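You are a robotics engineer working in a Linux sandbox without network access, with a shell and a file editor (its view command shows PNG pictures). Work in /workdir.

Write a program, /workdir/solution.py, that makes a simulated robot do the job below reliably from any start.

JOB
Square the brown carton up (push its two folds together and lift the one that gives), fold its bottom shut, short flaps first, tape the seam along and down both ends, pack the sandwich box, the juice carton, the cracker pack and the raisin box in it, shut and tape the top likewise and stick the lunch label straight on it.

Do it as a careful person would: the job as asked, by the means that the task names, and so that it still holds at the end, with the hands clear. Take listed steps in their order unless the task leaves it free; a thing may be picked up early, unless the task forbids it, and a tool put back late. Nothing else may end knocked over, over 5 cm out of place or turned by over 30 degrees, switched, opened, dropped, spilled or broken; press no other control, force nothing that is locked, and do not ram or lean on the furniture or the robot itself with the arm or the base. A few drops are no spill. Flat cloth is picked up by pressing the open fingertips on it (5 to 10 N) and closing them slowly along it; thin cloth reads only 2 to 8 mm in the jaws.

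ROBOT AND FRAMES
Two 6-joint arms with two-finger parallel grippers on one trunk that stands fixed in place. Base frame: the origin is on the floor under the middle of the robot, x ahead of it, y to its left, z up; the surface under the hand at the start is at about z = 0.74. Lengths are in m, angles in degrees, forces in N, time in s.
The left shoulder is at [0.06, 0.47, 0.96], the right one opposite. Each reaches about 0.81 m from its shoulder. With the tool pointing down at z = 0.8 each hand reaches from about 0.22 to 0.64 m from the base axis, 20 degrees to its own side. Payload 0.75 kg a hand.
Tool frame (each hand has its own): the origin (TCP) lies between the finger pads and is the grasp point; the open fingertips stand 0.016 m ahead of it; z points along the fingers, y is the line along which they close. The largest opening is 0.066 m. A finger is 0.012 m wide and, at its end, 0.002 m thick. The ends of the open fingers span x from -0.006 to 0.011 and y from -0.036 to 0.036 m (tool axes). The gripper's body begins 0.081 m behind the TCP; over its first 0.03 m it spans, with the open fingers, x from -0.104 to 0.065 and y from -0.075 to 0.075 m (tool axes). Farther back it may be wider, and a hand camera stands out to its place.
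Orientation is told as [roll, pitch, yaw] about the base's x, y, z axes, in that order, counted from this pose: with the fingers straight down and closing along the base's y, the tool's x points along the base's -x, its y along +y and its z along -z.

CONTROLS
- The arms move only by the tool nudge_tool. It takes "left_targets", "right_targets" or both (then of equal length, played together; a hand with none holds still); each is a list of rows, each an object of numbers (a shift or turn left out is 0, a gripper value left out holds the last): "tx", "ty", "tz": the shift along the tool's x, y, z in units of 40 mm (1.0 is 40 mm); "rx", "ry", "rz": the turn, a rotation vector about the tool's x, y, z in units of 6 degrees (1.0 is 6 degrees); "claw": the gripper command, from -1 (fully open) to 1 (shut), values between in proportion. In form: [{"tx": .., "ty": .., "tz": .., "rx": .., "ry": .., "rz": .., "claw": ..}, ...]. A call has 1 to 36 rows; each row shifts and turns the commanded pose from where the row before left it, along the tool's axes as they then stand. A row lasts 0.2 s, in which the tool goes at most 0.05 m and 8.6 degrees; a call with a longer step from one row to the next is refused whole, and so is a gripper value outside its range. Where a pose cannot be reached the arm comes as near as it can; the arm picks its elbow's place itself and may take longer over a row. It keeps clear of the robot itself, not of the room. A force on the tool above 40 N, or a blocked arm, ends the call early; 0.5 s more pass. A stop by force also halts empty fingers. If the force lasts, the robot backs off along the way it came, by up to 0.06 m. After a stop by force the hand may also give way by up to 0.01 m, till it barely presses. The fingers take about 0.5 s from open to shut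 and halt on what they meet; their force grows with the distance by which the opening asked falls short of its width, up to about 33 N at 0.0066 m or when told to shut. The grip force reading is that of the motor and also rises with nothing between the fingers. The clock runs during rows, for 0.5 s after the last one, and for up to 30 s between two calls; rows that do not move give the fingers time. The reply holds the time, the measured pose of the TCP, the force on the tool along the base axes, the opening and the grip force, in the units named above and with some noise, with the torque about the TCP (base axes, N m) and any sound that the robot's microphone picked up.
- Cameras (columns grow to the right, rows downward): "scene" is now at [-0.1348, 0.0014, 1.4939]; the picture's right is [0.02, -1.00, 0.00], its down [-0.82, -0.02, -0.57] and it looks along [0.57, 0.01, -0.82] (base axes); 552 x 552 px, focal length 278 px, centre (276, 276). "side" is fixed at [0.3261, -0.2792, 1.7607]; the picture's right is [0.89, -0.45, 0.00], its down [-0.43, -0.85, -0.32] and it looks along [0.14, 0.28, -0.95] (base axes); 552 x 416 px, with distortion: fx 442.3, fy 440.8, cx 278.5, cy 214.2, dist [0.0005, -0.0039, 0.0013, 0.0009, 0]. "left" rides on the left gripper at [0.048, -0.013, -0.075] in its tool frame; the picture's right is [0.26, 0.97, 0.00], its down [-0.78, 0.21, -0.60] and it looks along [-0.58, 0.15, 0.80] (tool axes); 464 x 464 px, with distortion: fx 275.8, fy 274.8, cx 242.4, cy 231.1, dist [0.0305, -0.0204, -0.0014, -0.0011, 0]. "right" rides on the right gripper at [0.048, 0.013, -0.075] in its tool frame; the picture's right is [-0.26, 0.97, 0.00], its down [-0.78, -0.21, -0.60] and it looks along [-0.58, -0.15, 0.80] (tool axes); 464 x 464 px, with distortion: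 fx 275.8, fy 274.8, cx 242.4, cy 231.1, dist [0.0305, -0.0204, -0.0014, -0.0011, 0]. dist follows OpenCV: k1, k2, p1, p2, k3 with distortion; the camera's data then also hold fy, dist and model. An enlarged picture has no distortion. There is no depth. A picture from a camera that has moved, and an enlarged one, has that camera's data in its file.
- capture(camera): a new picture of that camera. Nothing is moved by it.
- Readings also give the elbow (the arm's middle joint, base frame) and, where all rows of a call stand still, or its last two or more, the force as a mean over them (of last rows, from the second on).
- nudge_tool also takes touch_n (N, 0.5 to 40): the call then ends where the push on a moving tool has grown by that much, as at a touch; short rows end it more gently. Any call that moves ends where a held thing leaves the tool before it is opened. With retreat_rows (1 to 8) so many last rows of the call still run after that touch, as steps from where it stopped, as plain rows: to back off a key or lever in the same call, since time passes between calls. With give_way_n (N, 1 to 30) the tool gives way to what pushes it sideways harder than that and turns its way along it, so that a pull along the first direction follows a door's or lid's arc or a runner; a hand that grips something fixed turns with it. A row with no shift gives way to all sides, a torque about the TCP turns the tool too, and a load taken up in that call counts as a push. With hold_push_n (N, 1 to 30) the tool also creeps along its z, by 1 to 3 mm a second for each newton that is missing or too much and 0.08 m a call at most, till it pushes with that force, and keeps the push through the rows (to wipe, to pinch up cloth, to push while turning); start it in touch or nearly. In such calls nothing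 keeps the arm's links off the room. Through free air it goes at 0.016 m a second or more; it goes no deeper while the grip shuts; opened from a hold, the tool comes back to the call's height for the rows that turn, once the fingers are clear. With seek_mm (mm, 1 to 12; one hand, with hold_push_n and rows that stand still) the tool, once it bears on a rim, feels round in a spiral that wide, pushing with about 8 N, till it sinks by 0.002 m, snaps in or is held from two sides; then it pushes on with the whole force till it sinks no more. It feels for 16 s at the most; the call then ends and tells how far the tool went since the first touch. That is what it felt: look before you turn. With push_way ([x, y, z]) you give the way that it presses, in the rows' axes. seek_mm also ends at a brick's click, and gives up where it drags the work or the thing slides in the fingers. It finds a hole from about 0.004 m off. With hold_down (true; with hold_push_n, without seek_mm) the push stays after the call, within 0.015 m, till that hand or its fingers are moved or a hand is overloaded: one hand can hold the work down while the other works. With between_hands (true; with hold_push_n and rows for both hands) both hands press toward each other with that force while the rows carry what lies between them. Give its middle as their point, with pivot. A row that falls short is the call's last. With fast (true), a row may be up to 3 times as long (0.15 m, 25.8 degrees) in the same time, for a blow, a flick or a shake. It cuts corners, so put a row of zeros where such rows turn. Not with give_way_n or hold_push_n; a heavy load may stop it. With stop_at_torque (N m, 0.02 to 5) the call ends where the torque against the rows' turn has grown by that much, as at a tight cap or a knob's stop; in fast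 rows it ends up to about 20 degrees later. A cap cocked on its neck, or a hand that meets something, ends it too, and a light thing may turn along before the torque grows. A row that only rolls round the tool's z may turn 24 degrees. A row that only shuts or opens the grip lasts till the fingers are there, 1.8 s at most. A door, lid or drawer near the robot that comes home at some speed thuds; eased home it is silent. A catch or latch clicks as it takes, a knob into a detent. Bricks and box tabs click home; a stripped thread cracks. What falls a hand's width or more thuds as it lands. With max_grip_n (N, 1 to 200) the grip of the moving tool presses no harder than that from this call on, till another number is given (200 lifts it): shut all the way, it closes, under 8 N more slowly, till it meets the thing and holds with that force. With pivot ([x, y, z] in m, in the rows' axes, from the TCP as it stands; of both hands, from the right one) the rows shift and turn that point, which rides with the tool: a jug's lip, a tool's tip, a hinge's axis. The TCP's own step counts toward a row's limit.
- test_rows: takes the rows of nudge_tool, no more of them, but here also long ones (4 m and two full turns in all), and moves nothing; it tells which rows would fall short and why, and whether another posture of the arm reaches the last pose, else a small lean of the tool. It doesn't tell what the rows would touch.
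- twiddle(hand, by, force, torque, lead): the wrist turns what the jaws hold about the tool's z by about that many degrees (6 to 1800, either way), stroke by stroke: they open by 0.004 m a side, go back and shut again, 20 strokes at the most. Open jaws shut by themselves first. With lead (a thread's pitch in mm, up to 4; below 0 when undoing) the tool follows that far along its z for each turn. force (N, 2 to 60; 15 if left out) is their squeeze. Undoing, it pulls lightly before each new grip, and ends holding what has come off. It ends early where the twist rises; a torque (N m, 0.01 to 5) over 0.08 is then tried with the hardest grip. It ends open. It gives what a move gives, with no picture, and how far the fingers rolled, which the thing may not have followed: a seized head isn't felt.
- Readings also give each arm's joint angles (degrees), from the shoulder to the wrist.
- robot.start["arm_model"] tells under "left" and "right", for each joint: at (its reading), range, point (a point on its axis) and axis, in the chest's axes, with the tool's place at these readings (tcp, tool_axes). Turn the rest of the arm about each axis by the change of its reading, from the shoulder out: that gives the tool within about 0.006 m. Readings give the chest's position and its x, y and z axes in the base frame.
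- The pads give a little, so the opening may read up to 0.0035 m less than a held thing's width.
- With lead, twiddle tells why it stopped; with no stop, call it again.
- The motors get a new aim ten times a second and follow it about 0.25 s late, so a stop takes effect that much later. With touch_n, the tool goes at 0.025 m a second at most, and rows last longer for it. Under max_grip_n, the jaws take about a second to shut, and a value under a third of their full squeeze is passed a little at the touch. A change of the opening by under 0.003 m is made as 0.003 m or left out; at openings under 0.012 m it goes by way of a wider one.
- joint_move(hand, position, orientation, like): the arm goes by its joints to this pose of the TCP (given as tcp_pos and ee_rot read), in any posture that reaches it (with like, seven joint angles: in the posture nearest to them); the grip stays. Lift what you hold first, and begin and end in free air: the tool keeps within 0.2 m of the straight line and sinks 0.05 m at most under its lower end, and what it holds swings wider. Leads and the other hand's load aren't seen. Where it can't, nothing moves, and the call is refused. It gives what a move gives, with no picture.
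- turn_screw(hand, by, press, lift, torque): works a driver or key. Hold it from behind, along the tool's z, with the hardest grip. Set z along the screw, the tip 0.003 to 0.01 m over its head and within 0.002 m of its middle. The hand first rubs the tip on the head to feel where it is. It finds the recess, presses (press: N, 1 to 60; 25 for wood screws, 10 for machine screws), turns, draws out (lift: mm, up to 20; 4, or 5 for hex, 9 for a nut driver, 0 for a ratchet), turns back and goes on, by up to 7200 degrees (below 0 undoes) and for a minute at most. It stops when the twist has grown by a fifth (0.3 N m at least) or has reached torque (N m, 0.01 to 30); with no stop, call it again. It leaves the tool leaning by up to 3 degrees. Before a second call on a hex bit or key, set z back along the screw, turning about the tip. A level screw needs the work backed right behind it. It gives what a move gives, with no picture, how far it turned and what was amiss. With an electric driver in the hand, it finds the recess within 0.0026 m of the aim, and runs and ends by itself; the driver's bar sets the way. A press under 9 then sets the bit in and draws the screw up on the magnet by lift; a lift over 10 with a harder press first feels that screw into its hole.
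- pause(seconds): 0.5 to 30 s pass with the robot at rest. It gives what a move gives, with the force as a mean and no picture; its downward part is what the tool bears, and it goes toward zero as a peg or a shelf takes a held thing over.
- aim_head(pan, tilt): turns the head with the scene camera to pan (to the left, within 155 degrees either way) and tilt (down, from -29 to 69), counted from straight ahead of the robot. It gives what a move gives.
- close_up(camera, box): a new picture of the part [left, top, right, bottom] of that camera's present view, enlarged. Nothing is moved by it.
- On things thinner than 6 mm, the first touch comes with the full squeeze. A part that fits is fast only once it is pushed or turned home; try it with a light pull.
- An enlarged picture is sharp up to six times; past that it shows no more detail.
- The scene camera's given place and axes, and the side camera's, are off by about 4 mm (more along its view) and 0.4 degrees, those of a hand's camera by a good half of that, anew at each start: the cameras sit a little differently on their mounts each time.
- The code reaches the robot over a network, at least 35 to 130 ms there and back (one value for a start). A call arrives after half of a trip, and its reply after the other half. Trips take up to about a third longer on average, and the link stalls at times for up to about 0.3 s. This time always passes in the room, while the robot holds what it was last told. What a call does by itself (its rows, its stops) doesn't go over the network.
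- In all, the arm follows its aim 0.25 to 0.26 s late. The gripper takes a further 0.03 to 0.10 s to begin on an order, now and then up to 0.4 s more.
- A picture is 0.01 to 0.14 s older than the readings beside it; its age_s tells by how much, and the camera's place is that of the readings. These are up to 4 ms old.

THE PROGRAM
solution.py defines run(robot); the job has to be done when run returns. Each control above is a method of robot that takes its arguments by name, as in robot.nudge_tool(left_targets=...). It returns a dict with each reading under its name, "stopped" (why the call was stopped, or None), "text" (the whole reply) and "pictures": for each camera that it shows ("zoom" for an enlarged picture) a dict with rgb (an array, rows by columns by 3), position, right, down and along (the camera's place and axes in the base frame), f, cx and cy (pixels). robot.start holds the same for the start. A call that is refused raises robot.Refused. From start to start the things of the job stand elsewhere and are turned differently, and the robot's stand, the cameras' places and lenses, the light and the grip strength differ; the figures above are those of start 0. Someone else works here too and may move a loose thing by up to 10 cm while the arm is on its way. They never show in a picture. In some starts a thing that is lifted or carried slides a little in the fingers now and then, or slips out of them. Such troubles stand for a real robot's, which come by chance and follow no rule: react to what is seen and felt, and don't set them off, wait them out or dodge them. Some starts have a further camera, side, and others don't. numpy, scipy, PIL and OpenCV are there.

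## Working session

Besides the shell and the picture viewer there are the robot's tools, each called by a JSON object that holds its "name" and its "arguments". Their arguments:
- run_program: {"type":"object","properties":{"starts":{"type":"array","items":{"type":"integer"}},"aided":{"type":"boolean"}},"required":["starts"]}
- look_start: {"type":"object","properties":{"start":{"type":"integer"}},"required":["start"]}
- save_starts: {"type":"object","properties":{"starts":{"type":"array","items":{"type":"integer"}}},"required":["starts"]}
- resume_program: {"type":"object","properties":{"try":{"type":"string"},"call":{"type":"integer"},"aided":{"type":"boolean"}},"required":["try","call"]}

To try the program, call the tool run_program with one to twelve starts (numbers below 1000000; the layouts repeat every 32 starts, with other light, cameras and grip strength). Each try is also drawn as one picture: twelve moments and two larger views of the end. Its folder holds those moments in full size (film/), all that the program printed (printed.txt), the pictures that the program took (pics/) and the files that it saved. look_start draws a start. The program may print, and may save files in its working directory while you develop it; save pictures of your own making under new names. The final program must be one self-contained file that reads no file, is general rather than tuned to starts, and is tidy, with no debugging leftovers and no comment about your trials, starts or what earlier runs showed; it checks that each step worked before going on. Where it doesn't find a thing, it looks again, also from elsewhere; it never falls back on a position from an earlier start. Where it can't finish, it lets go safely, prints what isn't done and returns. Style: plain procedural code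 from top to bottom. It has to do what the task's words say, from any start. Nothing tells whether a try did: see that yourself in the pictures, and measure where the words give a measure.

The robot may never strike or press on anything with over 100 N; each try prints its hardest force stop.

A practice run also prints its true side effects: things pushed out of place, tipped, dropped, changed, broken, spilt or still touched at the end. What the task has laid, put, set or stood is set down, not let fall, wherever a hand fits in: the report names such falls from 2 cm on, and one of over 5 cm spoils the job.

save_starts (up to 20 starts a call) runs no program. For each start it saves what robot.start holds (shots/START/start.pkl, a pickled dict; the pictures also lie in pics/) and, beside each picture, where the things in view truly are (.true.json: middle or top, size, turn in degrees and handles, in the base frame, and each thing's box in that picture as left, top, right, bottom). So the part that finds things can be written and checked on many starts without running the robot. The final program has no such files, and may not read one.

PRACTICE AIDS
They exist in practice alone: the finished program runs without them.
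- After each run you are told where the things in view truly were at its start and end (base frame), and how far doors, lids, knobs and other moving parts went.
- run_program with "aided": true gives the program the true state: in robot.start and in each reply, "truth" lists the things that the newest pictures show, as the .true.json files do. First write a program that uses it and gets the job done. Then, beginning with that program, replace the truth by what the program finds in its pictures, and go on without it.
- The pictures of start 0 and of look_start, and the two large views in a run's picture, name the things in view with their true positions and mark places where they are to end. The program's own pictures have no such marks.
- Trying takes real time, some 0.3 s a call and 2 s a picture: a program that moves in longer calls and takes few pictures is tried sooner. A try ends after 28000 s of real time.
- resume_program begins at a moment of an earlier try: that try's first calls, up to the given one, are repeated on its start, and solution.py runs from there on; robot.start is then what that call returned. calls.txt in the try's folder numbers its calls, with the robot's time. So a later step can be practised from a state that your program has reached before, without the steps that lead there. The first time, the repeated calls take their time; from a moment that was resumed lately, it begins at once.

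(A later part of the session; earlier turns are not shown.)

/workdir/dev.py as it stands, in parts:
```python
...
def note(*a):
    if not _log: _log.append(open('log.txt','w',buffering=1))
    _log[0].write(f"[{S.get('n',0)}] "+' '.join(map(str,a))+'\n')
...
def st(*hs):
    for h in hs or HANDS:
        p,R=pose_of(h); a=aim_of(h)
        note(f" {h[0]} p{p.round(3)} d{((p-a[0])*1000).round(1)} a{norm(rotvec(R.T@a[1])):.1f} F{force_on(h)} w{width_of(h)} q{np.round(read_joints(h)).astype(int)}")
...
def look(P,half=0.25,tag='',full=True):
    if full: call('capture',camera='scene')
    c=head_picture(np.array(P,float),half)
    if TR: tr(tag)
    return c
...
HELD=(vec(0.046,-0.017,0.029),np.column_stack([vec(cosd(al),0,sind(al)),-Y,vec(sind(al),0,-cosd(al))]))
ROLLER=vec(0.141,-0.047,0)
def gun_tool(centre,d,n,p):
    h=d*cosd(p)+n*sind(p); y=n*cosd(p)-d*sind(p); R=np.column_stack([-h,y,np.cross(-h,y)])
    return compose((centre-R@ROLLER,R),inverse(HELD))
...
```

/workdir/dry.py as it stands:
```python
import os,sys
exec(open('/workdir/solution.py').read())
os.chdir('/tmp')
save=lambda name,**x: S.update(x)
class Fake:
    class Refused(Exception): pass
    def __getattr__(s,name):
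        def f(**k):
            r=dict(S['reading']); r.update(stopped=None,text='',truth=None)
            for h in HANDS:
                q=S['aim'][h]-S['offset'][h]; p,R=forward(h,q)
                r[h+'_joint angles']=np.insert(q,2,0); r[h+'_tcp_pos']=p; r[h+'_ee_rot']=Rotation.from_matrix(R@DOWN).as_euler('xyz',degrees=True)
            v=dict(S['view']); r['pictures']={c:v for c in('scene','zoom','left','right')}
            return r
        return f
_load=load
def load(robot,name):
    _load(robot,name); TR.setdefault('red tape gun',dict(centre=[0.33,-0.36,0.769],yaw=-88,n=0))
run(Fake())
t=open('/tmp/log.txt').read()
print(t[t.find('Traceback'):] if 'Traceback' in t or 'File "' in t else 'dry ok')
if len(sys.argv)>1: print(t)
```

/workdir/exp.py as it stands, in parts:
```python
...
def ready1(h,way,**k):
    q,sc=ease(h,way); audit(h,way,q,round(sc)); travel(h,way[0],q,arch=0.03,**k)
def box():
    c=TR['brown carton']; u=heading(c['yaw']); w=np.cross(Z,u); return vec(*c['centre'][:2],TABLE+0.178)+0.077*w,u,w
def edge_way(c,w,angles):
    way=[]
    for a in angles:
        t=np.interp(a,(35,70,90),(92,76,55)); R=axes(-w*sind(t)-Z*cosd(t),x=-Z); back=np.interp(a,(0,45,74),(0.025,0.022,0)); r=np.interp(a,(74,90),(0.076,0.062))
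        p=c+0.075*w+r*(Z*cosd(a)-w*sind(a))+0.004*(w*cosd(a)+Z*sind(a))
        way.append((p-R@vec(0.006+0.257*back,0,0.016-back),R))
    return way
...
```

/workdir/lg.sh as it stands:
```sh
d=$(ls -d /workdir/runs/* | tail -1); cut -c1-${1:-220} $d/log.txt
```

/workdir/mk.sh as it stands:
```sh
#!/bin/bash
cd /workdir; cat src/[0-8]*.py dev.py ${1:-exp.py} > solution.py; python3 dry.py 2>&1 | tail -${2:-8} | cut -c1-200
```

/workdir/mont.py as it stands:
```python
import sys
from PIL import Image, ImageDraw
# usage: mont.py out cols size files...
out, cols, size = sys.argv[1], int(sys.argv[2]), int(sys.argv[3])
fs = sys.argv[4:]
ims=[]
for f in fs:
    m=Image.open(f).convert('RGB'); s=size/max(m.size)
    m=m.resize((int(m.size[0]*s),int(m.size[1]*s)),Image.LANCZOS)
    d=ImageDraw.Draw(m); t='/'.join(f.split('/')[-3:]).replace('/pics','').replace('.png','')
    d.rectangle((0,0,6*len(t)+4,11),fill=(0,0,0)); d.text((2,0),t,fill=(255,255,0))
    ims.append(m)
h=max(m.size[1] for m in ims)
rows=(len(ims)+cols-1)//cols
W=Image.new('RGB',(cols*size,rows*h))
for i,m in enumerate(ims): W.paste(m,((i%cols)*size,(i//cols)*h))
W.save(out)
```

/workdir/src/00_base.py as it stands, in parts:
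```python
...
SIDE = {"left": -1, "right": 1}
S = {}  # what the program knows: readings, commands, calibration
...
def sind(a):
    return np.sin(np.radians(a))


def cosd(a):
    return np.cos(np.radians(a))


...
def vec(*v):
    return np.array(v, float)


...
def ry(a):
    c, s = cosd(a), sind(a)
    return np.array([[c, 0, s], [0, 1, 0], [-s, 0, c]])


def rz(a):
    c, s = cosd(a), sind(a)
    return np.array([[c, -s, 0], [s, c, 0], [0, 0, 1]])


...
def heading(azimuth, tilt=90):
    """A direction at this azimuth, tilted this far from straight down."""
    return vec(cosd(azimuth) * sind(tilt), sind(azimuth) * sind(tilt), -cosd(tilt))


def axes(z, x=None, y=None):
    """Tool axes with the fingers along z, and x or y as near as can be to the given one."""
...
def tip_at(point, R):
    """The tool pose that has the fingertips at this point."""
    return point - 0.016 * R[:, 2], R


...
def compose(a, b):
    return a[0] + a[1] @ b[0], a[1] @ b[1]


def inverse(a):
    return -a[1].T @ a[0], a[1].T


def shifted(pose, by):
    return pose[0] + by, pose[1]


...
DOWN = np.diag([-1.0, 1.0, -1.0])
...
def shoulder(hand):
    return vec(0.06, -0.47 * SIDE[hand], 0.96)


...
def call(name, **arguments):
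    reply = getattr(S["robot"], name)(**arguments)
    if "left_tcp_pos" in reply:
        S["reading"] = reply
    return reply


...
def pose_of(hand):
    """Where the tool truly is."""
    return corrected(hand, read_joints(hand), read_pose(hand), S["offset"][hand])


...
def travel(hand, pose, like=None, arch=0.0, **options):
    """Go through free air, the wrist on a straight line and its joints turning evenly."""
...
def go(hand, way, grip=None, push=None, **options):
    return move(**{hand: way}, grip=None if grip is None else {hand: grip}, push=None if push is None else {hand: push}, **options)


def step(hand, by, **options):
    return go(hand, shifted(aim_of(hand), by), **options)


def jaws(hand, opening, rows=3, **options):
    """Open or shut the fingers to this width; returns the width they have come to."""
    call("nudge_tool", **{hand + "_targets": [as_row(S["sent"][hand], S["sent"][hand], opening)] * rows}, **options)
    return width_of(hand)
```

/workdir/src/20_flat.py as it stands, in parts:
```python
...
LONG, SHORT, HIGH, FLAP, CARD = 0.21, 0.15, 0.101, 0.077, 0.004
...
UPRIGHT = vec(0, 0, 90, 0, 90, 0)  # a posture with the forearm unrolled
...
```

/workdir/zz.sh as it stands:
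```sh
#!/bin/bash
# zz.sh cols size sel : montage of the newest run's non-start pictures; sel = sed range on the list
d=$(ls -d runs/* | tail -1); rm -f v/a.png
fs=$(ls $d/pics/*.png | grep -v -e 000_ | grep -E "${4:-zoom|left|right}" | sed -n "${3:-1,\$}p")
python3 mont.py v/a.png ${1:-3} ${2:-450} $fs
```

```bash
cd /workdir
python3 - <<'E'
s=open('exp.py').read()
i=s.index('def edge_way')
s=s[:i]+'''def edge_pose(c,w,a,back=0.014):
    t=np.interp(a,(30,70,88),(91,76,66)); R=axes(-w*sind(t)-Z*cosd(t),x=-Z)
    p=c+0.075*w+0.076*(Z*cosd(a)-w*sind(a))+0.004*(w*cosd(a)+Z*sind(a))
    return p-R@vec(0.006+0.257*back,0,0.016-back),R
def main(robot):
    load(robot,'g'); c,u,w=box()
    def hold(z): return tip_at(c+0.015*w+z*Z,axes(-Z-0.36*w,x=-w))
    def E(h,*aa): return [edge_pose(c+0.02*SIDE[h]*u,-SIDE[h]*w,a) for a in aa]
    way=E('right',*range(0,89,8))
    ready1('right',[shifted(way[0],0.03*Z-0.03*w)]+way,grip=0)
    ready1('left',[hold(0.1),hold(0)],grip=0.066); go('left',hold(0.03)); go('left',hold(-0.016),speed=0.04)
    go('right',shifted(way[0],0.008*Z),speed=0.06)
    go('right',way[:2],speed=0.04,push=-6*Z+1.5*w)
    go('right',way[2:7],speed=0.05,push=-8*Z); st('right'); look(c,0.2,48,False)
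    go('left',[shifted(hold(0.04),0.015*w),shifted(hold(0.11),0.04*w)])
    go('right',way[7:],speed=0.04); st('right'); look(c,0.2,88,False)
    way=E('left',*range(0,89,8))
    ready1('left',[shifted(way[0],0.03*Z+0.03*w)]+way,grip=0)
    go('left',shifted(way[0],0.008*Z),speed=0.06)
    go('left',way[:2],speed=0.04,push=-6*Z-1.5*w)
    go('left',way[2:6],speed=0.05,push=-8*Z); st('left'); look(c,0.2,40,False)
    go('right',E('right',75,60,45),speed=0.05,push=0*Z); step('right',0.04*Z-0.03*w); look(c,0.2,'r off',False)
    go('left',way[6:],speed=0.04); st('left'); look(c,0.2,88,False)
    travel('right',(vec(0.25,-0.4,1.05),DOWN),UPRIGHT,grip=0.066); call('pause',seconds=8)
    go('left',E('left',75,60,45),speed=0.05,push=0*Z); step('left',0.04*Z+0.03*w); look(c,0.2,'l off'); save('h0')
    c,u,w=box()
    def H(a,z): return tip_at(c+a*u+z*Z,axes(-Z+0.15*u,x=u))
    ready1('left',[H(-0.07,0.09),H(-0.07,0)],grip=0.066); go('left',H(-0.07,0.045)); go('left',H(-0.07,0.004),speed=0.04,push=-16*Z); go('left',H(-0.07,0.004),push=-22*Z,least=3); st('left'); look(c,0.2,'held',False)
    look(vec(0.36,-0.36,0.77),0.2); g=TR['red tape gun']; G=(vec(*g['centre']),rz(g['yaw'])); note(g); save('h',G=G)
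    T=compose(G,(vec(-0.05,-0.017,-0.010),np.diag([1.,-1,-1])))
    ready1('right',[shifted(T,0.08*Z),T]); go('right',T,speed=0.06); jaws('right',0,5); st('right')
    S['load']['right']=(0.29,vec(0.06,0,0.04)); e=G[1][:,0]
    go('right',[shifted(T,0.22*sind(a)*Z+0.2*(1-cosd(a))*e) for a in (10,20,30,40,46)]+[shifted(T,0.24*Z+0.06*e)],speed=0.07); st('right'); look(vec(0.36,-0.3,0.9),0.25); note(TR['red tape gun']); save('i')
'''
open('exp.py','w').write(s)
E
./mk.sh; python3 dry.py v | grep q0
```

```text
dry ok
[142] 18 right q0 [ 32.   5. 133. -51. -61.  31.] q1 [ 45.  23. 109. -64. -30.  47.] minq5 30 minq3 109 jump 8
[144] 21 left q0 [ 50.  34.  47.  16.  87. 126.] q1 [ 50.  34.  66.  17.  69. 121.] minq5 69 minq3 47 jump 19
[154] 19 left q0 [ 26.  22. 106. -83. -82.  51.] q1 [ 42.  31.  95. -96. -55.  63.] minq5 55 minq3 95 jump 5
[172] 22 left q0 [  66.   30.   54.   -7.   90. -130.] q1 [  66.   31.   70.   -7.   74. -128.] minq5 74 minq3 54 jump 17
[180] 19 right q0 [ 29.   8. 126.   0.  46. -65.] q1 [ 29.  22. 128.   0.  30. -65.] minq5 30 minq3 126 jump 15
```

{"name": "resume_program", "arguments": {"try": "037_start13", "call": 142, "aided": true}}

```text
start 13: the program ran to its end; ended at 405 s after 44 calls; force stops 0; side effects: lunch carton back bottom is still touched; lunch carton front bottom is still touched; lunch tape gun is still touched; picture: runs/039_start13/film.png
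truly, at the start (base frame, m): brown carton middle [0.434, 0.088, 0.742], turned -79.0 degrees; sandwich box middle [0.519, 0.501, 0.764], turned 3.0 degrees; brown carton inside top [0.391, 0.079, 0.818], turned -79.0 degrees; juice carton middle [0.524, 0.423, 0.763], turned 3.0 degrees; cracker pack middle [0.527, 0.35, 0.758], turned 3.0 degrees; raisin box middle [0.531, 0.28, 0.755], turned 3.0 degrees; lunch label middle [0.506, -0.289, 0.815], turned -84.0 degrees; brown carton back bottom flap middle [0.375, -0.076, 0.751], turned to 0.0 degrees (shut 90.0, open 0.0); brown carton back wall middle [0.462, -0.06, 0.751], turned to 178.0 degrees (shut 90.0, open 0.0); brown carton front bottom flap middle [0.347, 0.071, 0.742], turned to 0.0 degrees (shut 90.0, open 0.0); brown carton left bottom flap middle [0.345, 0.102, 0.748], turned to 0.0 degrees (shut 90.0, open 0.0); brown carton left wall middle [0.429, 0.117, 0.748], turned to 2.0 degrees (shut 90.0, open 0.0); brown carton back top flap middle [0.549, -0.043, 0.751], turned to 0.0 degrees (shut 90.0, open 0.0); brown carton front top flap middle [0.522, 0.104, 0.742], turned to 0.0 degrees (shut 90.0, open 0.0); brown carton left top flap middle [0.512, 0.133, 0.748], turned to 0.0 degrees (shut 90.0, open 0.0); lunch tray middle [0.525, 0.393, 0.745], turned 3.0 degrees
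truly, at the end (base frame, m): brown carton middle [0.346, -0.086, 0.866], turned -16.0 degrees; sandwich box middle [0.519, 0.501, 0.764], turned 3.0 degrees; brown carton inside top [0.367, -0.012, 0.911], turned -16.0 degrees; juice carton middle [0.524, 0.423, 0.763], turned 3.0 degrees; cracker pack middle [0.527, 0.35, 0.758], turned 3.0 degrees; raisin box middle [0.531, 0.28, 0.755], turned 3.0 degrees; lunch label middle [0.506, -0.289, 0.815], turned -84.0 degrees; brown carton left bottom flap middle [0.303, 0.004, 0.913], turned to 90.0 degrees (shut 90.0, open 0.0); brown carton left wall middle [0.267, 0.016, 0.866], turned to 87.4 degrees (shut 90.0, open 0.0); red tape gun middle [0.369, -0.421, 0.968], turned -85.0 degrees; brown carton back bottom flap middle [0.383, 0.024, 0.917], turned to 90.3 degrees (shut 90.0, open 0.0); brown carton front bottom flap middle [0.356, -0.049, 0.917], turned to 90.3 degrees (shut 90.0, open 0.0); brown carton back wall middle [0.394, 0.06, 0.866], turned to 92.6 degrees (shut 90.0, open 0.0); brown carton right bottom flap middle [0.436, -0.03, 0.913], turned to 90.0 degrees (shut 90.0, open 0.0); brown carton left top flap middle [0.267, 0.016, 0.781], turned to -0.0 degrees (shut 90.0, open 0.0); brown carton back top flap middle [0.394, 0.06, 0.778], turned to 0.9 degrees (shut 90.0, open 0.0)
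truly, parts that move: brown carton back bottom flap turns from 90 (shut) to 0 (open) degrees: 0 at the start, -1.4 to 90.3 on the way, 90.3 at the end; brown carton back wall turns from 90 (shut) to 0 (open) degrees: 178 at the start, 92.5 to 178 on the way, 92.6 at the end; brown carton front bottom flap turns from 90 (shut) to 0 (open) degrees: 0 at the start, -1.3 to 90.3 on the way, 90.3 at the end; brown carton left bottom flap turns from 90 (shut) to 0 (open) degrees: 0 at the start, 0 to 100.3 on the way, 90 at the end; brown carton left wall turns from 90 (shut) to 0 (open) degrees: 2 at the start, 2 to 87.5 on the way, 87.4 at the end; brown carton back top flap turns from 90 (shut) to 0 (open) degrees: 0 at the start, -0.7 to 2.4 on the way, 0.9 at the end; brown carton front top flap turns from 90 (shut) to 0 (open) degrees: 0 at the start, 0 to 3.8 on the way, 1.9 at the end; brown carton left top flap turns from 90 (shut) to 0 (open) degrees: 0 at the start, 0 to 0 on the way, -0 at the end
```

```bash
cd /workdir && ./lg.sh 400 && ./zz.sh 4 350 '2,$' zoom
```

```text
[142] 18 right q0 [ 32.   5. 133. -51. -61.  31.] q1 [ 45.  23. 109. -64. -30.  47.] minq5 30 minq3 109 jump 8
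[144] 21 left q0 [ 50.  34.  47.  16.  87. 126.] q1 [ 50.  34.  66.  17.  69. 121.] minq5 69 minq3 47 jump 19
[150]  r p[ 0.379 -0.038  0.981] d[ 1.  -0.9 -0.6] a0.3 F[-3.5 -1.7  8.7] w0.0 q[ 42  19 118 -43 -52  30]
[151] 48 c[0.345, -0.088, 0.866] y-15.0 t90 fbf=48 lbf=100 lw=88 rbf=94 rw=88
[153]  r p[ 0.385 -0.017  0.927] d[ 0.1 -3.6 -6.8] a0.7 F[-4.4 -5.1  6.6] w0.0 q[ 45  23 110 -62 -32  49]
[154] 88 c[0.345, -0.089, 0.866] y-15.0 t90 bbf=-1 btf=1 fbf=90 ftf=4 lbf=90 lw=87 rbf=90 rw=87
[154] 19 left q0 [ 26.  22. 106. -83. -82.  51.] q1 [ 42.  31.  95. -96. -55.  63.] minq5 55 minq3 95 jump 5
[159]  l p[0.351 0.024 0.989] d[-2.1  0.1  0.1] a0.7 F[-6.1  3.2  9.6] w0.0 q[ 37  30 101 -82 -72  49]
[160] 40 c[0.345, -0.088, 0.866] y-15.0 t90 bbf=38 btf=2 fbf=90 ftf=3 lbf=90 lw=87 rbf=90 rw=87
[163] r off c[0.345, -0.089, 0.866] y-15.0 t90 bbf=38 btf=2 fbf=53 lbf=89 lw=87 rbf=89 rw=87
[164]  l p[ 0.342 -0.008  0.931] d[-2.5  0.1 -3.4] a1.0 F[-3.   3.7  9.3] w0.0 q[  43   31   95 -100  -55   64]
[165] 88 c[0.345, -0.087, 0.866] y-15.0 t90 bbf=90 btf=2 fbf=53 lbf=90 lw=87 rbf=90 rw=87
[172] l off c[0.346, -0.085, 0.866] y-16.0 t90 bbf=53 btf=2 fbf=53 lbf=89 lw=87 rbf=89 rw=87
[172] CK h0
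[172] 22 left q0 [  65.   30.   55.   -6.   90. -131.] q1 [  65.   31.   70.   -7.   74. -129.] minq5 74 minq3 55 jump 17
[177]  l p[0.297 0.01  0.934] d[-0.8  0.9 -4. ] a0.6 F[ 0.8 -3.  25.2] w0.065 q[  66   31   70  -11   75 -128]
[178] held c[0.346, -0.086, 0.866] y-16.0 t90 bbf=90 fbf=90 ftf=2 lbf=90 lw=87 rbf=90
[180]  c[0.346, -0.086, 0.866] y-16.0 t90 bbf=90 fbf=90 ftf=2 lbf=90 lw=87 rbf=90
[180] {'name': 'red tape gun', 'centre': [0.359, -0.366, 0.769], 'size': [0.307, 0.125, 0.058], 'yaw': -86.0, 'tilt': 0, 'foot_top_z': [0.74, 0.798], 'handles': [[0.335, -0.274, 0.769]], 'n': 89}
[180] CK h
[180] 19 right q0 [ 29.   8. 126.   0.  46. -65.] q1 [ 29.  22. 128.   0.  30. -65.] minq5 30 minq3 126 jump 15
[183]  r p[ 0.338 -0.318  0.758] d[-0.4 -0.9 -1.1] a0.3 F[4.1 1.5 8. ] w0.0218 q[ 29  21 128   2  28 -63]
[184]  r p[ 0.342 -0.378  0.996] d[-0.8 -0.7 -3.1] a0.5 F[  1.6   1.4 -10. ] w0.0215 q[ 18 -10 114   2  75 -74]
[186]  c[0.346, -0.086, 0.866] y-16.0 t90 bbf=90 fbf=90 lbf=90 lw=87 rbf=90
[186] {'name': 'red tape gun', 'centre': [0.369, -0.421, 0.968], 'size': [0.307, 0.125, 0.058], 'yaw': -85.0, 'tilt': 45, 'foot_top_z': [0.836, 1.1], 'handles': [[0.346, -0.358, 1.035]], 'n': 186}
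[186] CK i
```

View /workdir/v/a.png

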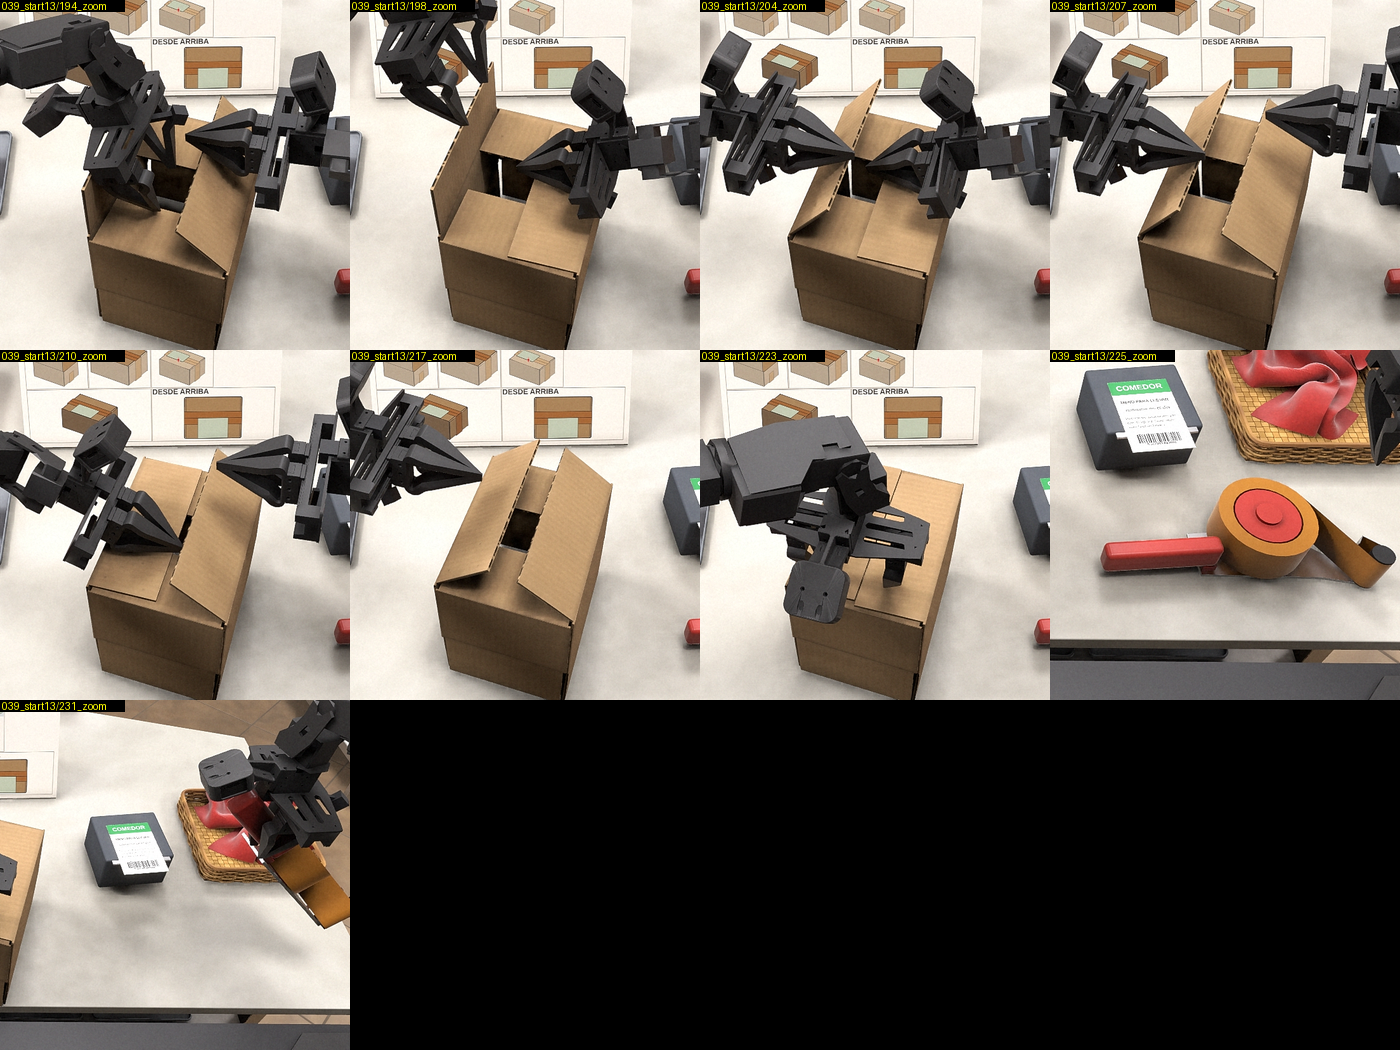

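```bash
cd /workdir
cp exp.py exp_flaps.py
python3 - <<'E'
s=open('exp.py').read()
i=s.index('def edge_pose')
s=s[:i]+'''def held_now():
    g=TR['red tape gun']; p,R=pose_of('right'); t=g['tilt']; Rg=rz(g['yaw'])@ry(t)
    return compose(inverse((p,R)),(vec(*g['centre']),Rg))
def main(robot):
    global HELD
    load(robot,'i'); HELD=held_now(); note(HELD)
    c=vec(0.370,-0.013,0.9195); u=heading(-16); w=np.cross(Z,u); L=0.109; r=0.012
    def G(a,b,lean): # roller centre at a along u, b up; handle leaning toward the robot
        return gun_tool(c+a*u+b*Z,-u,Z,90-lean)
    S['point']['right']=compose(HELD,(ROLLER,np.eye(3)))[0]
    wall=[G(L+r,b,-12) for b in (-0.055,-0.03,0)]
    corner=[G(L+r*cosd(a),r*sind(a),-12+a*0.1) for a in (30,60,90)]
    top=[G(a,r,0) for a in (0.08,0.05,0.02)]
    ready1('right',[G(L+0.035,0.05,-12),G(L+0.035,-0.055,-12)]+wall+corner+top)
    go('right',G(L+0.03,-0.055,-12),speed=0.07); look(c,0.25,'near',False); call('capture',camera='right')
    go('right',wall[0],speed=0.03); go('right',wall[0],push=-7*u,least=3); st(); look(c,0.25,'touch',False); call('capture',camera='right')
    go('right',wall[1:],speed=0.04); st(); look(c,0.25,'up',False); call('capture',camera='right')
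    go('right',corner,speed=0.02,push=-8*Z); st(); look(c,0.25,'corner',False)
    go('right',top,speed=0.04); st(); look(c,0.25,'top',False); call('capture',camera='right'); note(TR.keys()); note(held_now()); save('j')
    step('right',0.02*Z,push=0*Z,speed=0.03); st(); look(c,0.25,'lift',False); call('capture',camera='right')
'''
open('exp.py','w').write(s)
E
./mk.sh; python3 dry.py v | grep -A3 -e q0 -e array | head -20 | cut -c1-200
```

```text
  File "<string>", line 740, in run
  File "<string>", line 802, in main
  File "<string>", line 786, in ready1
  File "<string>", line 758, in audit
  File "<string>", line 170, in nearest_posture
Trouble: the right hand cannot reach [ 0.573 -0.058  1.153]


[186] (array([ 0.0451, -0.0242,  0.0275]), array([[ 0.7101, -0.0163,  0.7039],
       [-0.0172, -0.9998, -0.0057],
       [ 0.7039, -0.0081, -0.7103]]))
[186] Traceback (most recent call last):
```

```bash
cd /workdir && sed -i 's/,-12)/,0)/g; s/-12+a\*0.1/a*0.1/; s/top=\[G(a,r,0)/top=[G(a,r,9)/; s/G(L+0.035,0.05,0)/G(L+0.03,0.03,3)/' exp.py && ./mk.sh; python3 dry.py v | grep -e q0 | cut -c1-200
```

```text
dry ok
[186] 2 right q0 [ 35.  40.  24.  26.  78. -36.] q1 [ 51.  14.  71.  13.  51. -30.] minq5 51 minq3 24 jump 25
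```

{"name": "resume_program", "arguments": {"try": "039_start13", "call": 186, "aided": true}}

```text
start 13: the program ran to its end; ended at 425 s after 19 calls; force stops 4, the hardest at 40 N; side effects: lunch carton back bottom is still touched; lunch carton front bottom is still touched; lunch tape gun is still touched; picture: runs/040_start13/film.png
truly, at the start (base frame, m): brown carton middle [0.434, 0.088, 0.742], turned -79.0 degrees; sandwich box middle [0.519, 0.501, 0.764], turned 3.0 degrees; brown carton inside top [0.391, 0.079, 0.818], turned -79.0 degrees; juice carton middle [0.524, 0.423, 0.763], turned 3.0 degrees; cracker pack middle [0.527, 0.35, 0.758], turned 3.0 degrees; raisin box middle [0.531, 0.28, 0.755], turned 3.0 degrees; lunch label middle [0.506, -0.289, 0.815], turned -84.0 degrees; brown carton back bottom flap middle [0.375, -0.076, 0.751], turned to 0.0 degrees (shut 90.0, open 0.0); brown carton back wall middle [0.462, -0.06, 0.751], turned to 178.0 degrees (shut 90.0, open 0.0); brown carton front bottom flap middle [0.347, 0.071, 0.742], turned to 0.0 degrees (shut 90.0, open 0.0); brown carton left bottom flap middle [0.345, 0.102, 0.748], turned to 0.0 degrees (shut 90.0, open 0.0); brown carton left wall middle [0.429, 0.117, 0.748], turned to 2.0 degrees (shut 90.0, open 0.0); brown carton back top flap middle [0.549, -0.043, 0.751], turned to 0.0 degrees (shut 90.0, open 0.0); brown carton front top flap middle [0.522, 0.104, 0.742], turned to 0.0 degrees (shut 90.0, open 0.0); brown carton left top flap middle [0.512, 0.133, 0.748], turned to 0.0 degrees (shut 90.0, open 0.0); lunch tray middle [0.525, 0.393, 0.745], turned 3.0 degrees
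truly, at the end (base frame, m): brown carton middle [0.315, -0.094, 0.866], turned -26.0 degrees; sandwich box middle [0.519, 0.501, 0.764], turned 3.0 degrees; brown carton inside top [0.348, -0.025, 0.911], turned -26.0 degrees; juice carton middle [0.524, 0.423, 0.763], turned 3.0 degrees; cracker pack middle [0.527, 0.35, 0.758], turned 3.0 degrees; raisin box middle [0.531, 0.28, 0.755], turned 3.0 degrees; lunch label middle [0.506, -0.289, 0.815], turned -84.0 degrees; brown carton left bottom flap middle [0.284, 0.008, 0.914], turned to 89.5 degrees (shut 90.0, open 0.0); brown carton back bottom flap middle [0.36, 0.013, 0.923], turned to 80.6 degrees (shut 90.0, open 0.0); brown carton front bottom flap middle [0.331, -0.06, 0.922], turned to 83.1 degrees (shut 90.0, open 0.0); brown carton left wall middle [0.249, 0.023, 0.866], turned to 92.4 degrees (shut 90.0, open 0.0); red tape gun middle [0.404, -0.023, 1.105], turned -32.0 degrees; brown carton back wall middle [0.376, 0.046, 0.866], turned to 87.6 degrees (shut 90.0, open 0.0); brown carton right bottom flap middle [0.406, -0.056, 0.914], turned to 89.5 degrees (shut 90.0, open 0.0); brown carton left top flap middle [0.249, 0.023, 0.782], turned to -0.0 degrees (shut 90.0, open 0.0); brown carton right wall middle [0.441, -0.071, 0.866], turned to 92.4 degrees (shut 90.0, open 0.0)
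truly, parts that move: brown carton back bottom flap turns from 90 (shut) to 0 (open) degrees: 0 at the start, -1.4 to 90.3 on the way, 80.6 at the end; brown carton back wall turns from 90 (shut) to 0 (open) degrees: 178 at the start, 87.6 to 178 on the way, 87.6 at the end; brown carton front bottom flap turns from 90 (shut) to 0 (open) degrees: 0 at the start, -1.3 to 90.3 on the way, 83.1 at the end; brown carton left bottom flap turns from 90 (shut) to 0 (open) degrees: 0 at the start, 0 to 100.3 on the way, 89.5 at the end; brown carton left wall turns from 90 (shut) to 0 (open) degrees: 2 at the start, 2 to 92.4 on the way, 92.4 at the end; brown carton back top flap turns from 90 (shut) to 0 (open) degrees: 0 at the start, -0.7 to 2.4 on the way, -0.5 at the end; brown carton front top flap turns from 90 (shut) to 0 (open) degrees: 0 at the start, 0 to 3.8 on the way, 1.9 at the end; brown carton left top flap turns from 90 (shut) to 0 (open) degrees: 0 at the start, 0 to 0 on the way, -0 at the end
```

```bash
cd /workdir && ./lg.sh 400 && ./zz.sh 4 350 '2,$' 'zoom|right'
```

```text
[186] (array([ 0.0451, -0.0242,  0.0275]), array([[ 0.7101, -0.0163,  0.7039],
       [-0.0172, -0.9998, -0.0057],
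       [ 0.7039, -0.0081, -0.7103]]))
[186] 2 right q0 [ 35.  40.  24.  26.  78. -36.] q1 [ 51.  14.  71.  13.  51. -30.] minq5 51 minq3 24 jump 25
[188] STOP stopped in row 4 (right hand): the force on the tool passed its limit at 40 N (the readings are from after the stop); the commande
[189] near c[0.346, -0.086, 0.866] y-16.0 t90 bbf=89 fbf=90 lbf=90 lw=87 rbf=90
[191] STOP stopped in row 3 (right hand): the force on the tool passed its limit at 40 N (the readings are from after the stop); the commande
[192] STOP stopped in row 3 (right hand): the force on the tool passed its limit at 40 N (the readings are from after the stop); the commande
[192]  l p[0.297 0.01  0.937] d[-1.   0.7 -1. ] a0.6 F[-1.6  3.3  2.7] w0.0657 q[  66   31   70  -11   75 -128]
[192]  r p[ 0.527 -0.037  1.031] d[-0.1  0.2 -0.1] a0.1 F[-13.9  -9.6  -9.1] w0.0218 q[ 35  38  47  31  63 -41]
[193] touch c[0.346, -0.086, 0.866] y-16.0 t90 bbf=86 fbf=87 lbf=90 lw=87 rbf=90 rw=87
[195] STOP stopped in row 4 (right hand): the force on the tool passed its limit at 40 N (the readings are from after the stop); the commande
[195]  l p[0.297 0.01  0.938] d[-1.   0.8 -0.1] a0.6 F[-2.   2.9  1.2] w0.066 q[  66   31   70  -11   76 -128]
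[195]  r p[ 0.526 -0.038  1.034] d[-0.1  0.  -0. ] a0.1 F[-14.6 -10.4  -9.4] w0.0218 q[ 35  38  48  32  62 -41]
[196] up c[0.346, -0.086, 0.866] y-16.0 t90 bbf=84 fbf=86 lbf=90 lw=87 rbf=90 rw=87
[198]  l p[0.297 0.009 0.939] d[-1.1  0.3  1.6] a0.4 F[-2.1  4.   3. ] w0.066 q[  66   31   70  -11   76 -128]
[198]  r p[ 0.48  -0.035  1.122] d[ 7.9 -5.7 -3.3] a0.9 F[17.4 11.9  3.1] w0.0218 q[ 41  23  57  22  56 -38]
[199] corner c[0.346, -0.086, 0.866] y-16.0 t90 bbf=82 fbf=84 lbf=90 lw=87 rbf=90
[200]  l p[0.288 0.005 0.94 ] d[-9.9 -3.9  2.5] a0.9 F[-3.7  1.3  4.8] w0.066 q[  67   31   69  -10   76 -128]
[200]  r p[ 0.419 -0.027  1.126] d[ 32.7 -21.9  -0.1] a7.5 F[18.1  8.2  2.4] w0.0231 q[ 48  14  71  12  48 -34]
[201] top c[0.322, -0.097, 0.869] y-25.0 t90 bbf=82 fbf=84 lbf=89 lw=92 rbf=90
[202] dict_keys(['brown carton', 'sandwich box', 'inside', 'juice carton', 'cracker pack', 'raisin box', 'lunch label', 'back bottom flap', 'back wall', 'front bottom flap', 'left bottom flap', 'left wall', 'back top flap', 'front top flap', 'left top flap', 'lunch tray', 'label feeder', 'red tape gun', 'right bottom flap', 'right wall', 'right top flap'])
[202] (array([ 0.0454, -0.024 ,  0.028 ]), array([[ 0.7218, -0.6528,  0.2298],
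       [ 0.0978, -0.2325, -0.9677],
       [ 0.6851,  0.7209, -0.104 ]]))
[202] CK j
[203]  l p[0.289 0.006 0.94 ] d[-8.9 -3.4  2.5] a1.0 F[-2.  -2.7  5.4] w0.066 q[  67   31   69  -10   76 -128]
[203]  r p[ 0.383 -0.005  1.157] d[-3.  -0.2 11.1] a1.6 F[ 7.1  8.8 -1.7] w0.0205 q[ 52  13  66  14  53 -26]
[204] lift c[0.315, -0.094, 0.866] y-26.0 t90 bbf=81 fbf=83 lbf=90 lw=92 rbf=90 rw=92
```

View /workdir/v/a.png

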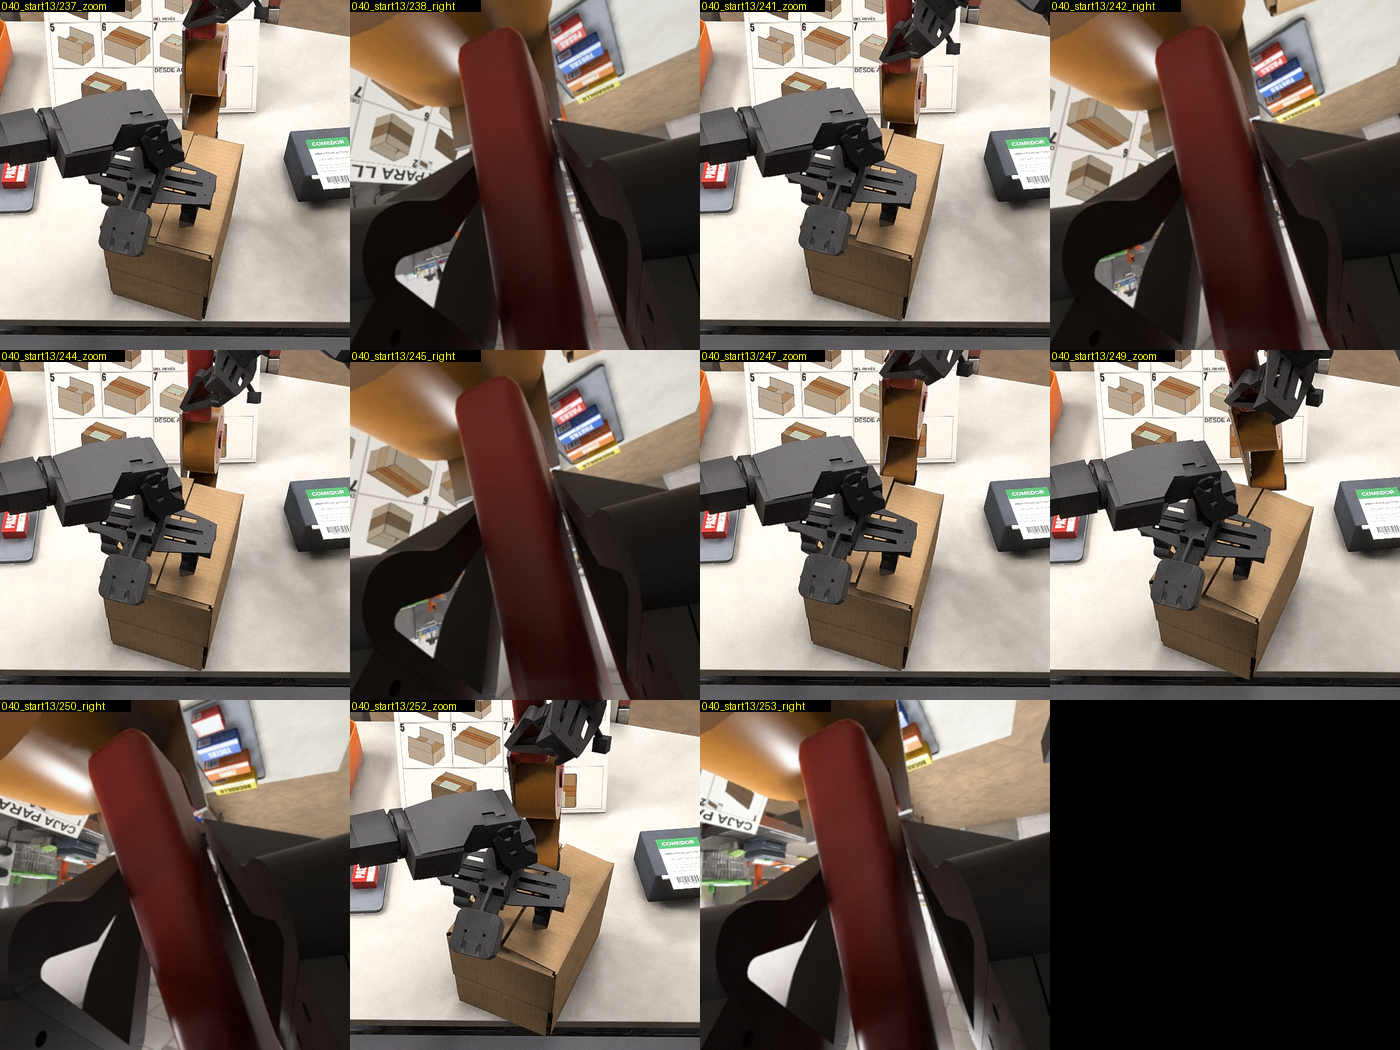

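```bash
cd /workdir
for r in 029 030 031 032 033; do echo == $r; cut -c1-150 runs/${r}_start13/log.txt | grep -v q0 | head -14; done; ls runs/040_start13; grep -n "stopped in row" -r runs/040_start13/*.txt | head -1 | cut -c1-500
```

```text
== 029
[94]  l p[0.396 0.076 0.826] d[ 1.3 -0.4  0.6] a0.4 F[-0.2  9.9 -0.8] w0.0657 q[ 44  32 121 -35 -36 -30]
[94]  r p[ 0.396 -0.168  0.825] d[ 0.9 -1.4 -0.4] a0.3 F[ -3.5 -11.5  -0.9] w0.066 q[ 30  26 133 -42 -47 -29]
[95] clamped c[0.401, -0.042, 0.742] y-90.0 t0 lw=91 rw=91
[95] CK d1
[96]  l p[0.396 0.076 0.834] d[ 1.7 -0.4 -1.2] a0.5 F[ 5.6  2.4 -8.4] w0.0657 q[ 44  30 121 -36 -35 -29]
[96]  r p[ 0.395 -0.168  0.834] d[ 0.6 -1.2 -1.1] a0.6 F[ 6.8 -5.7 -9.2] w0.066 q[ 30  25 133 -42 -46 -28]
[97] 0.01 c[0.4, -0.042, 0.742] y-90.0 t0 lw=91 rw=91
[98]  l p[0.396 0.076 0.854] d[ 1.  -0.4 -1.5] a0.4 F[ 6.6  2.8 -8.3] w0.0657 q[ 44  27 121 -39 -32 -26]
[98]  r p[ 0.396 -0.168  0.854] d[ 1.1 -1.4 -1.3] a0.5 F[ 7.8 -4.6 -8.3] w0.066 q[ 30  21 133 -45 -44 -24]
[99] 0.03 c[0.4, -0.041, 0.742] y-90.0 t0 lw=90 rw=90
[100]  l p[0.393 0.076 0.902] d[-1.3 -0.5 -3.4] a1.4 F[ 1.   9.8 -6.8] w0.0657 q[ 44  19 121 -49 -25 -15]
[100]  r p[ 0.394 -0.167  0.904] d[-0.9 -0.1 -1.4] a1.4 F[-0.9 -8.8 -7.1] w0.066 q[ 30  11 133 -55 -37 -12]
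[101] 0.08 c[0.4, -0.041, 0.742] y-90.0 t0 lw=91 rw=91
[102]  l p[0.4   0.087 0.907] d[-2.  -1.6 -0.5] a1.4 F[-7.5 13.5  0.7] w0.0657 q[  36   21  110 -106  -36   59]
== 030
[99]  l p[0.396 0.079 0.856] d[ 1.1 -0.8 -1.3] a0.4 F[ 6.7 12.2 -8.3] w0.0657 q[ 43  26 122 -40 -32 -25]
[99]  r p[ 0.397 -0.165  0.857] d[ 2.4 -1.1 -1. ] a0.8 F[  6.7 -14.   -8.9] w0.066 q[ 30  20 133 -45 -42 -24]
[100] (38, 20, 0.066) c[0.401, -0.037, 0.742] y-89.0 t0 lw=90 rw=90
[101]  l p[0.395 0.079 0.833] d[ 0.4 -0.7  0.8] a0.3 F[-5.  24.2  4.1] w0.0657 q[ 43  30 121 -37 -35 -29]
[101]  r p[ 0.395 -0.165  0.832] d[ 0.6 -1.  -0.7] a0.7 F[ -6.2 -24.    4.8] w0.066 q[ 30  25 132 -42 -45 -27]
[106]  l p[0.398 0.081 0.855] d[ 1.6 -0.5 -0.1] a0.2 F[ 7.4  3.9 -8. ] w0.0657 q[ 37  32 120 -52 -49 -20]
[106]  r p[ 0.398 -0.166  0.854] d[ 1.3 -0.7 -0.7] a0.2 F[ 6.9 -7.4 -8.9] w0.066 q[ 24  28 129 -57 -60 -21]
[107] (25, 9, 0.066) c[0.401, -0.036, 0.742] y-89.0 t0 lw=89 rw=89
[108]  l p[0.396 0.082 0.831] d[-0.8  0.2  0.6] a0.2 F[-5.1 12.4  4.4] w0.0657 q[ 37  36 120 -50 -52 -23]
[108]  r p[ 0.396 -0.165  0.831] d[-0.2  0.1  0.4] a0.2 F[ -5.  -10.4   5.6] w0.066 q[ 24  32 129 -55 -62 -24]
[113]  l p[0.398 0.081 0.85 ] d[-1.3 -1.4 -2.2] a0.5 F[  4.9   4.2 -10.4] w0.0653 q[ 33  40 115 -62 -65 -18]
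[113]  r p[ 0.399 -0.167  0.852] d[ 0.6 -0.6 -0.7] a0.6 F[ 6.2 -5.7 -9.6] w0.066 q[ 19  36 123 -66 -74 -19]
[114] (12, 9, 0.066) c[0.401, -0.037, 0.765] y-89.0 t0 lw=90 rw=90
[115]  l p[0.398 0.082 0.827] d[-0.7 -0.3 -0.8] a0.3 F[-6.1 12.1  4.7] w0.0653 q[ 32  44 114 -60 -66 -20]
== 031
[90] r h in HANDS})
    ~~~~~^^^^^^^^^^^^^^^^^^^^^^^^^^^^^^^^^^^^^^^^^^^^^^^^^^^^^^^^^^^^^^^^^^^^^^^^^^^^^^^^^^^^^^^^^^^^^
  File "solution.py", line 751, in ready
    q,sc=ease(h,way[h]); audit(h,way[h],q,round(sc)); swing(h,way[h][0],q)
                                                      ~~~~~^^^^^^^^^^^^^^^
  File "solution.py", line 270, in swing
    reply = call("joint_move", hand=hand, position=p.tolist(), orientation=angles.tolist(),
                 like=np.insert(order, 2, 0).tolist())
  File "solution.py", line 692, in call
    r=_call(name,**k); _truth(r)
  File "solution.py", line 202, in call
    reply = getattr(S["robot"], name)(**arguments)
    return self._answer()
== 032
[91]  l p[0.237 0.072 0.887] d[3.8 9.9 7.4] a3.2 F[0.4 9.2 6.9] w0.0 q[ 94  39 107 -87  89 144]
[92]  r p[ 0.241 -0.177  0.892] d[  7.9 -24.8  12.1] a6.3 F[ 0.4 -5.3  3.8] w0.066 q[ 93  28 129 -78  84 156]
[94] at c[0.401, -0.045, 0.742] y-90.0 t0 lw=91 rw=91
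[95]  l p[0.237 0.07  0.887] d[-66.5   8.4  57.4] a3.0 F[-0.2  7.   6.5] w0.0 q[ 94  40 106 -87  89 144]
[95]  r p[ 0.241 -0.175  0.892] d[-62.  -22.8  62.1] a5.7 F[-0.5 -4.5  1.8] w0.0 q[ 93  29 129 -79  84 157]
[96]  l p[0.343 0.109 1.037] d[-68.3  12.5  59.8] a2.3 F[-8.   9.9 -5.4] w0.0 q[ 51  24  62  -1 100  54]
[96]  r p[ 0.358 -0.138  1.034] d[-53.1 -21.2  56.9] a5.4 F[-9.3 -8.7 -5.4] w0.0 q[47 22 64  5 98 53]
[97] turned c[0.401, -0.045, 0.742] y-90.0 t0 lw=91 rw=91
[101] stands c[0.401, -0.045, 0.742] y-90.0 t0 lw=91 rw=91
[101] CK e
[103]  l p[0.342 0.055 0.991] d[-68.3  12.6  57.1] a2.2 F[-3.2  5.7  0.9] w0.0 q[53 14 90  8 54 51]
[103]  r p[ 0.361 -0.085  0.99 ] d[-49.6 -22.6  56.8] a5.5 F[-2.6 -3.   1.9] w0.0 q[48 11 92 13 52 52]
[104] 90 c[0.401, -0.045, 0.742] y-90.0 t0 lw=91 rw=91
[107] free c[0.401, -0.045, 0.742] y-90.0 t0 lw=91 rw=91
== 033
[90]  l p[0.252 0.101 0.949] d[ 1.9  1.  -1. ] a0.5 F[-0.4  7.   2.4] w0.0 q[ 92  26 116 -90  87 143]
[91] 0.25 left hand would fall short: row 6, 7, 8, 9, 10, 11, 12, 13, 14, 15, 16, 17, 18, 19, 20 (row 6: the arm would meet the robot's body; short by
[92] 0.3 left hand would fall short: row 9, 10, 11, 12, 13, 14, 15, 16, 17, 18, 19, 20 (row 9: the arm would meet the robot's body; short by 0.005 m a
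[93] 0.34 left hand would fall short: row 10, 11, 12, 13, 14, 15, 16, 17, 18, 19, 20 (row 10: the arm would meet the robot's body; short by 0.011 m an
[94] 0.15 left hand would fall short: row 10, 11, 12, 13, 14, 15, 16, 17, 18, 19, 20 (row 10: the arm would meet the robot's body; short by 0.004 m an
[95] 0.2 left hand would fall short: row 16, 17, 18, 19, 20 (row 16: the arm would meet the robot's body; short by 0.005 m and 0.0 degrees; no clear p
[96] 0.22 left hand would fall short: row 19, 20 (row 19: the arm would meet the robot's body; short by 0.006 m and 0.0 degrees; no clear posture reac
[97] 0.24 left hand would fall short: row 20 (row 20: the arm would meet the robot's body; short by 0.005 m and 0.0 degrees; no clear posture reaches 
[98] None | clock: 137.2 | left_tcp_pos: [0.2469, 0.0882, 0.8953] | left_ee_rot: [-15.9, -87.6, 12.0] | left_ft_force: [0.1, 7.6, 5.4] | left_moment: 
[98]  l p[0.252 0.101 0.889] d[ 2.2  1.  58.8] a0.3 F[0.1 7.6 5.4] w0.0 q[ 92  36 115 -91  87 152]
calls.txt
film
film.png
log.txt
pics
printed.txt
rec.pkl
solution.py
runs/040_start13/log.txt:5:[188] STOP stopped in row 4 (right hand): the force on the tool passed its limit at 40 N (the readings are from after the stop); the commande
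```

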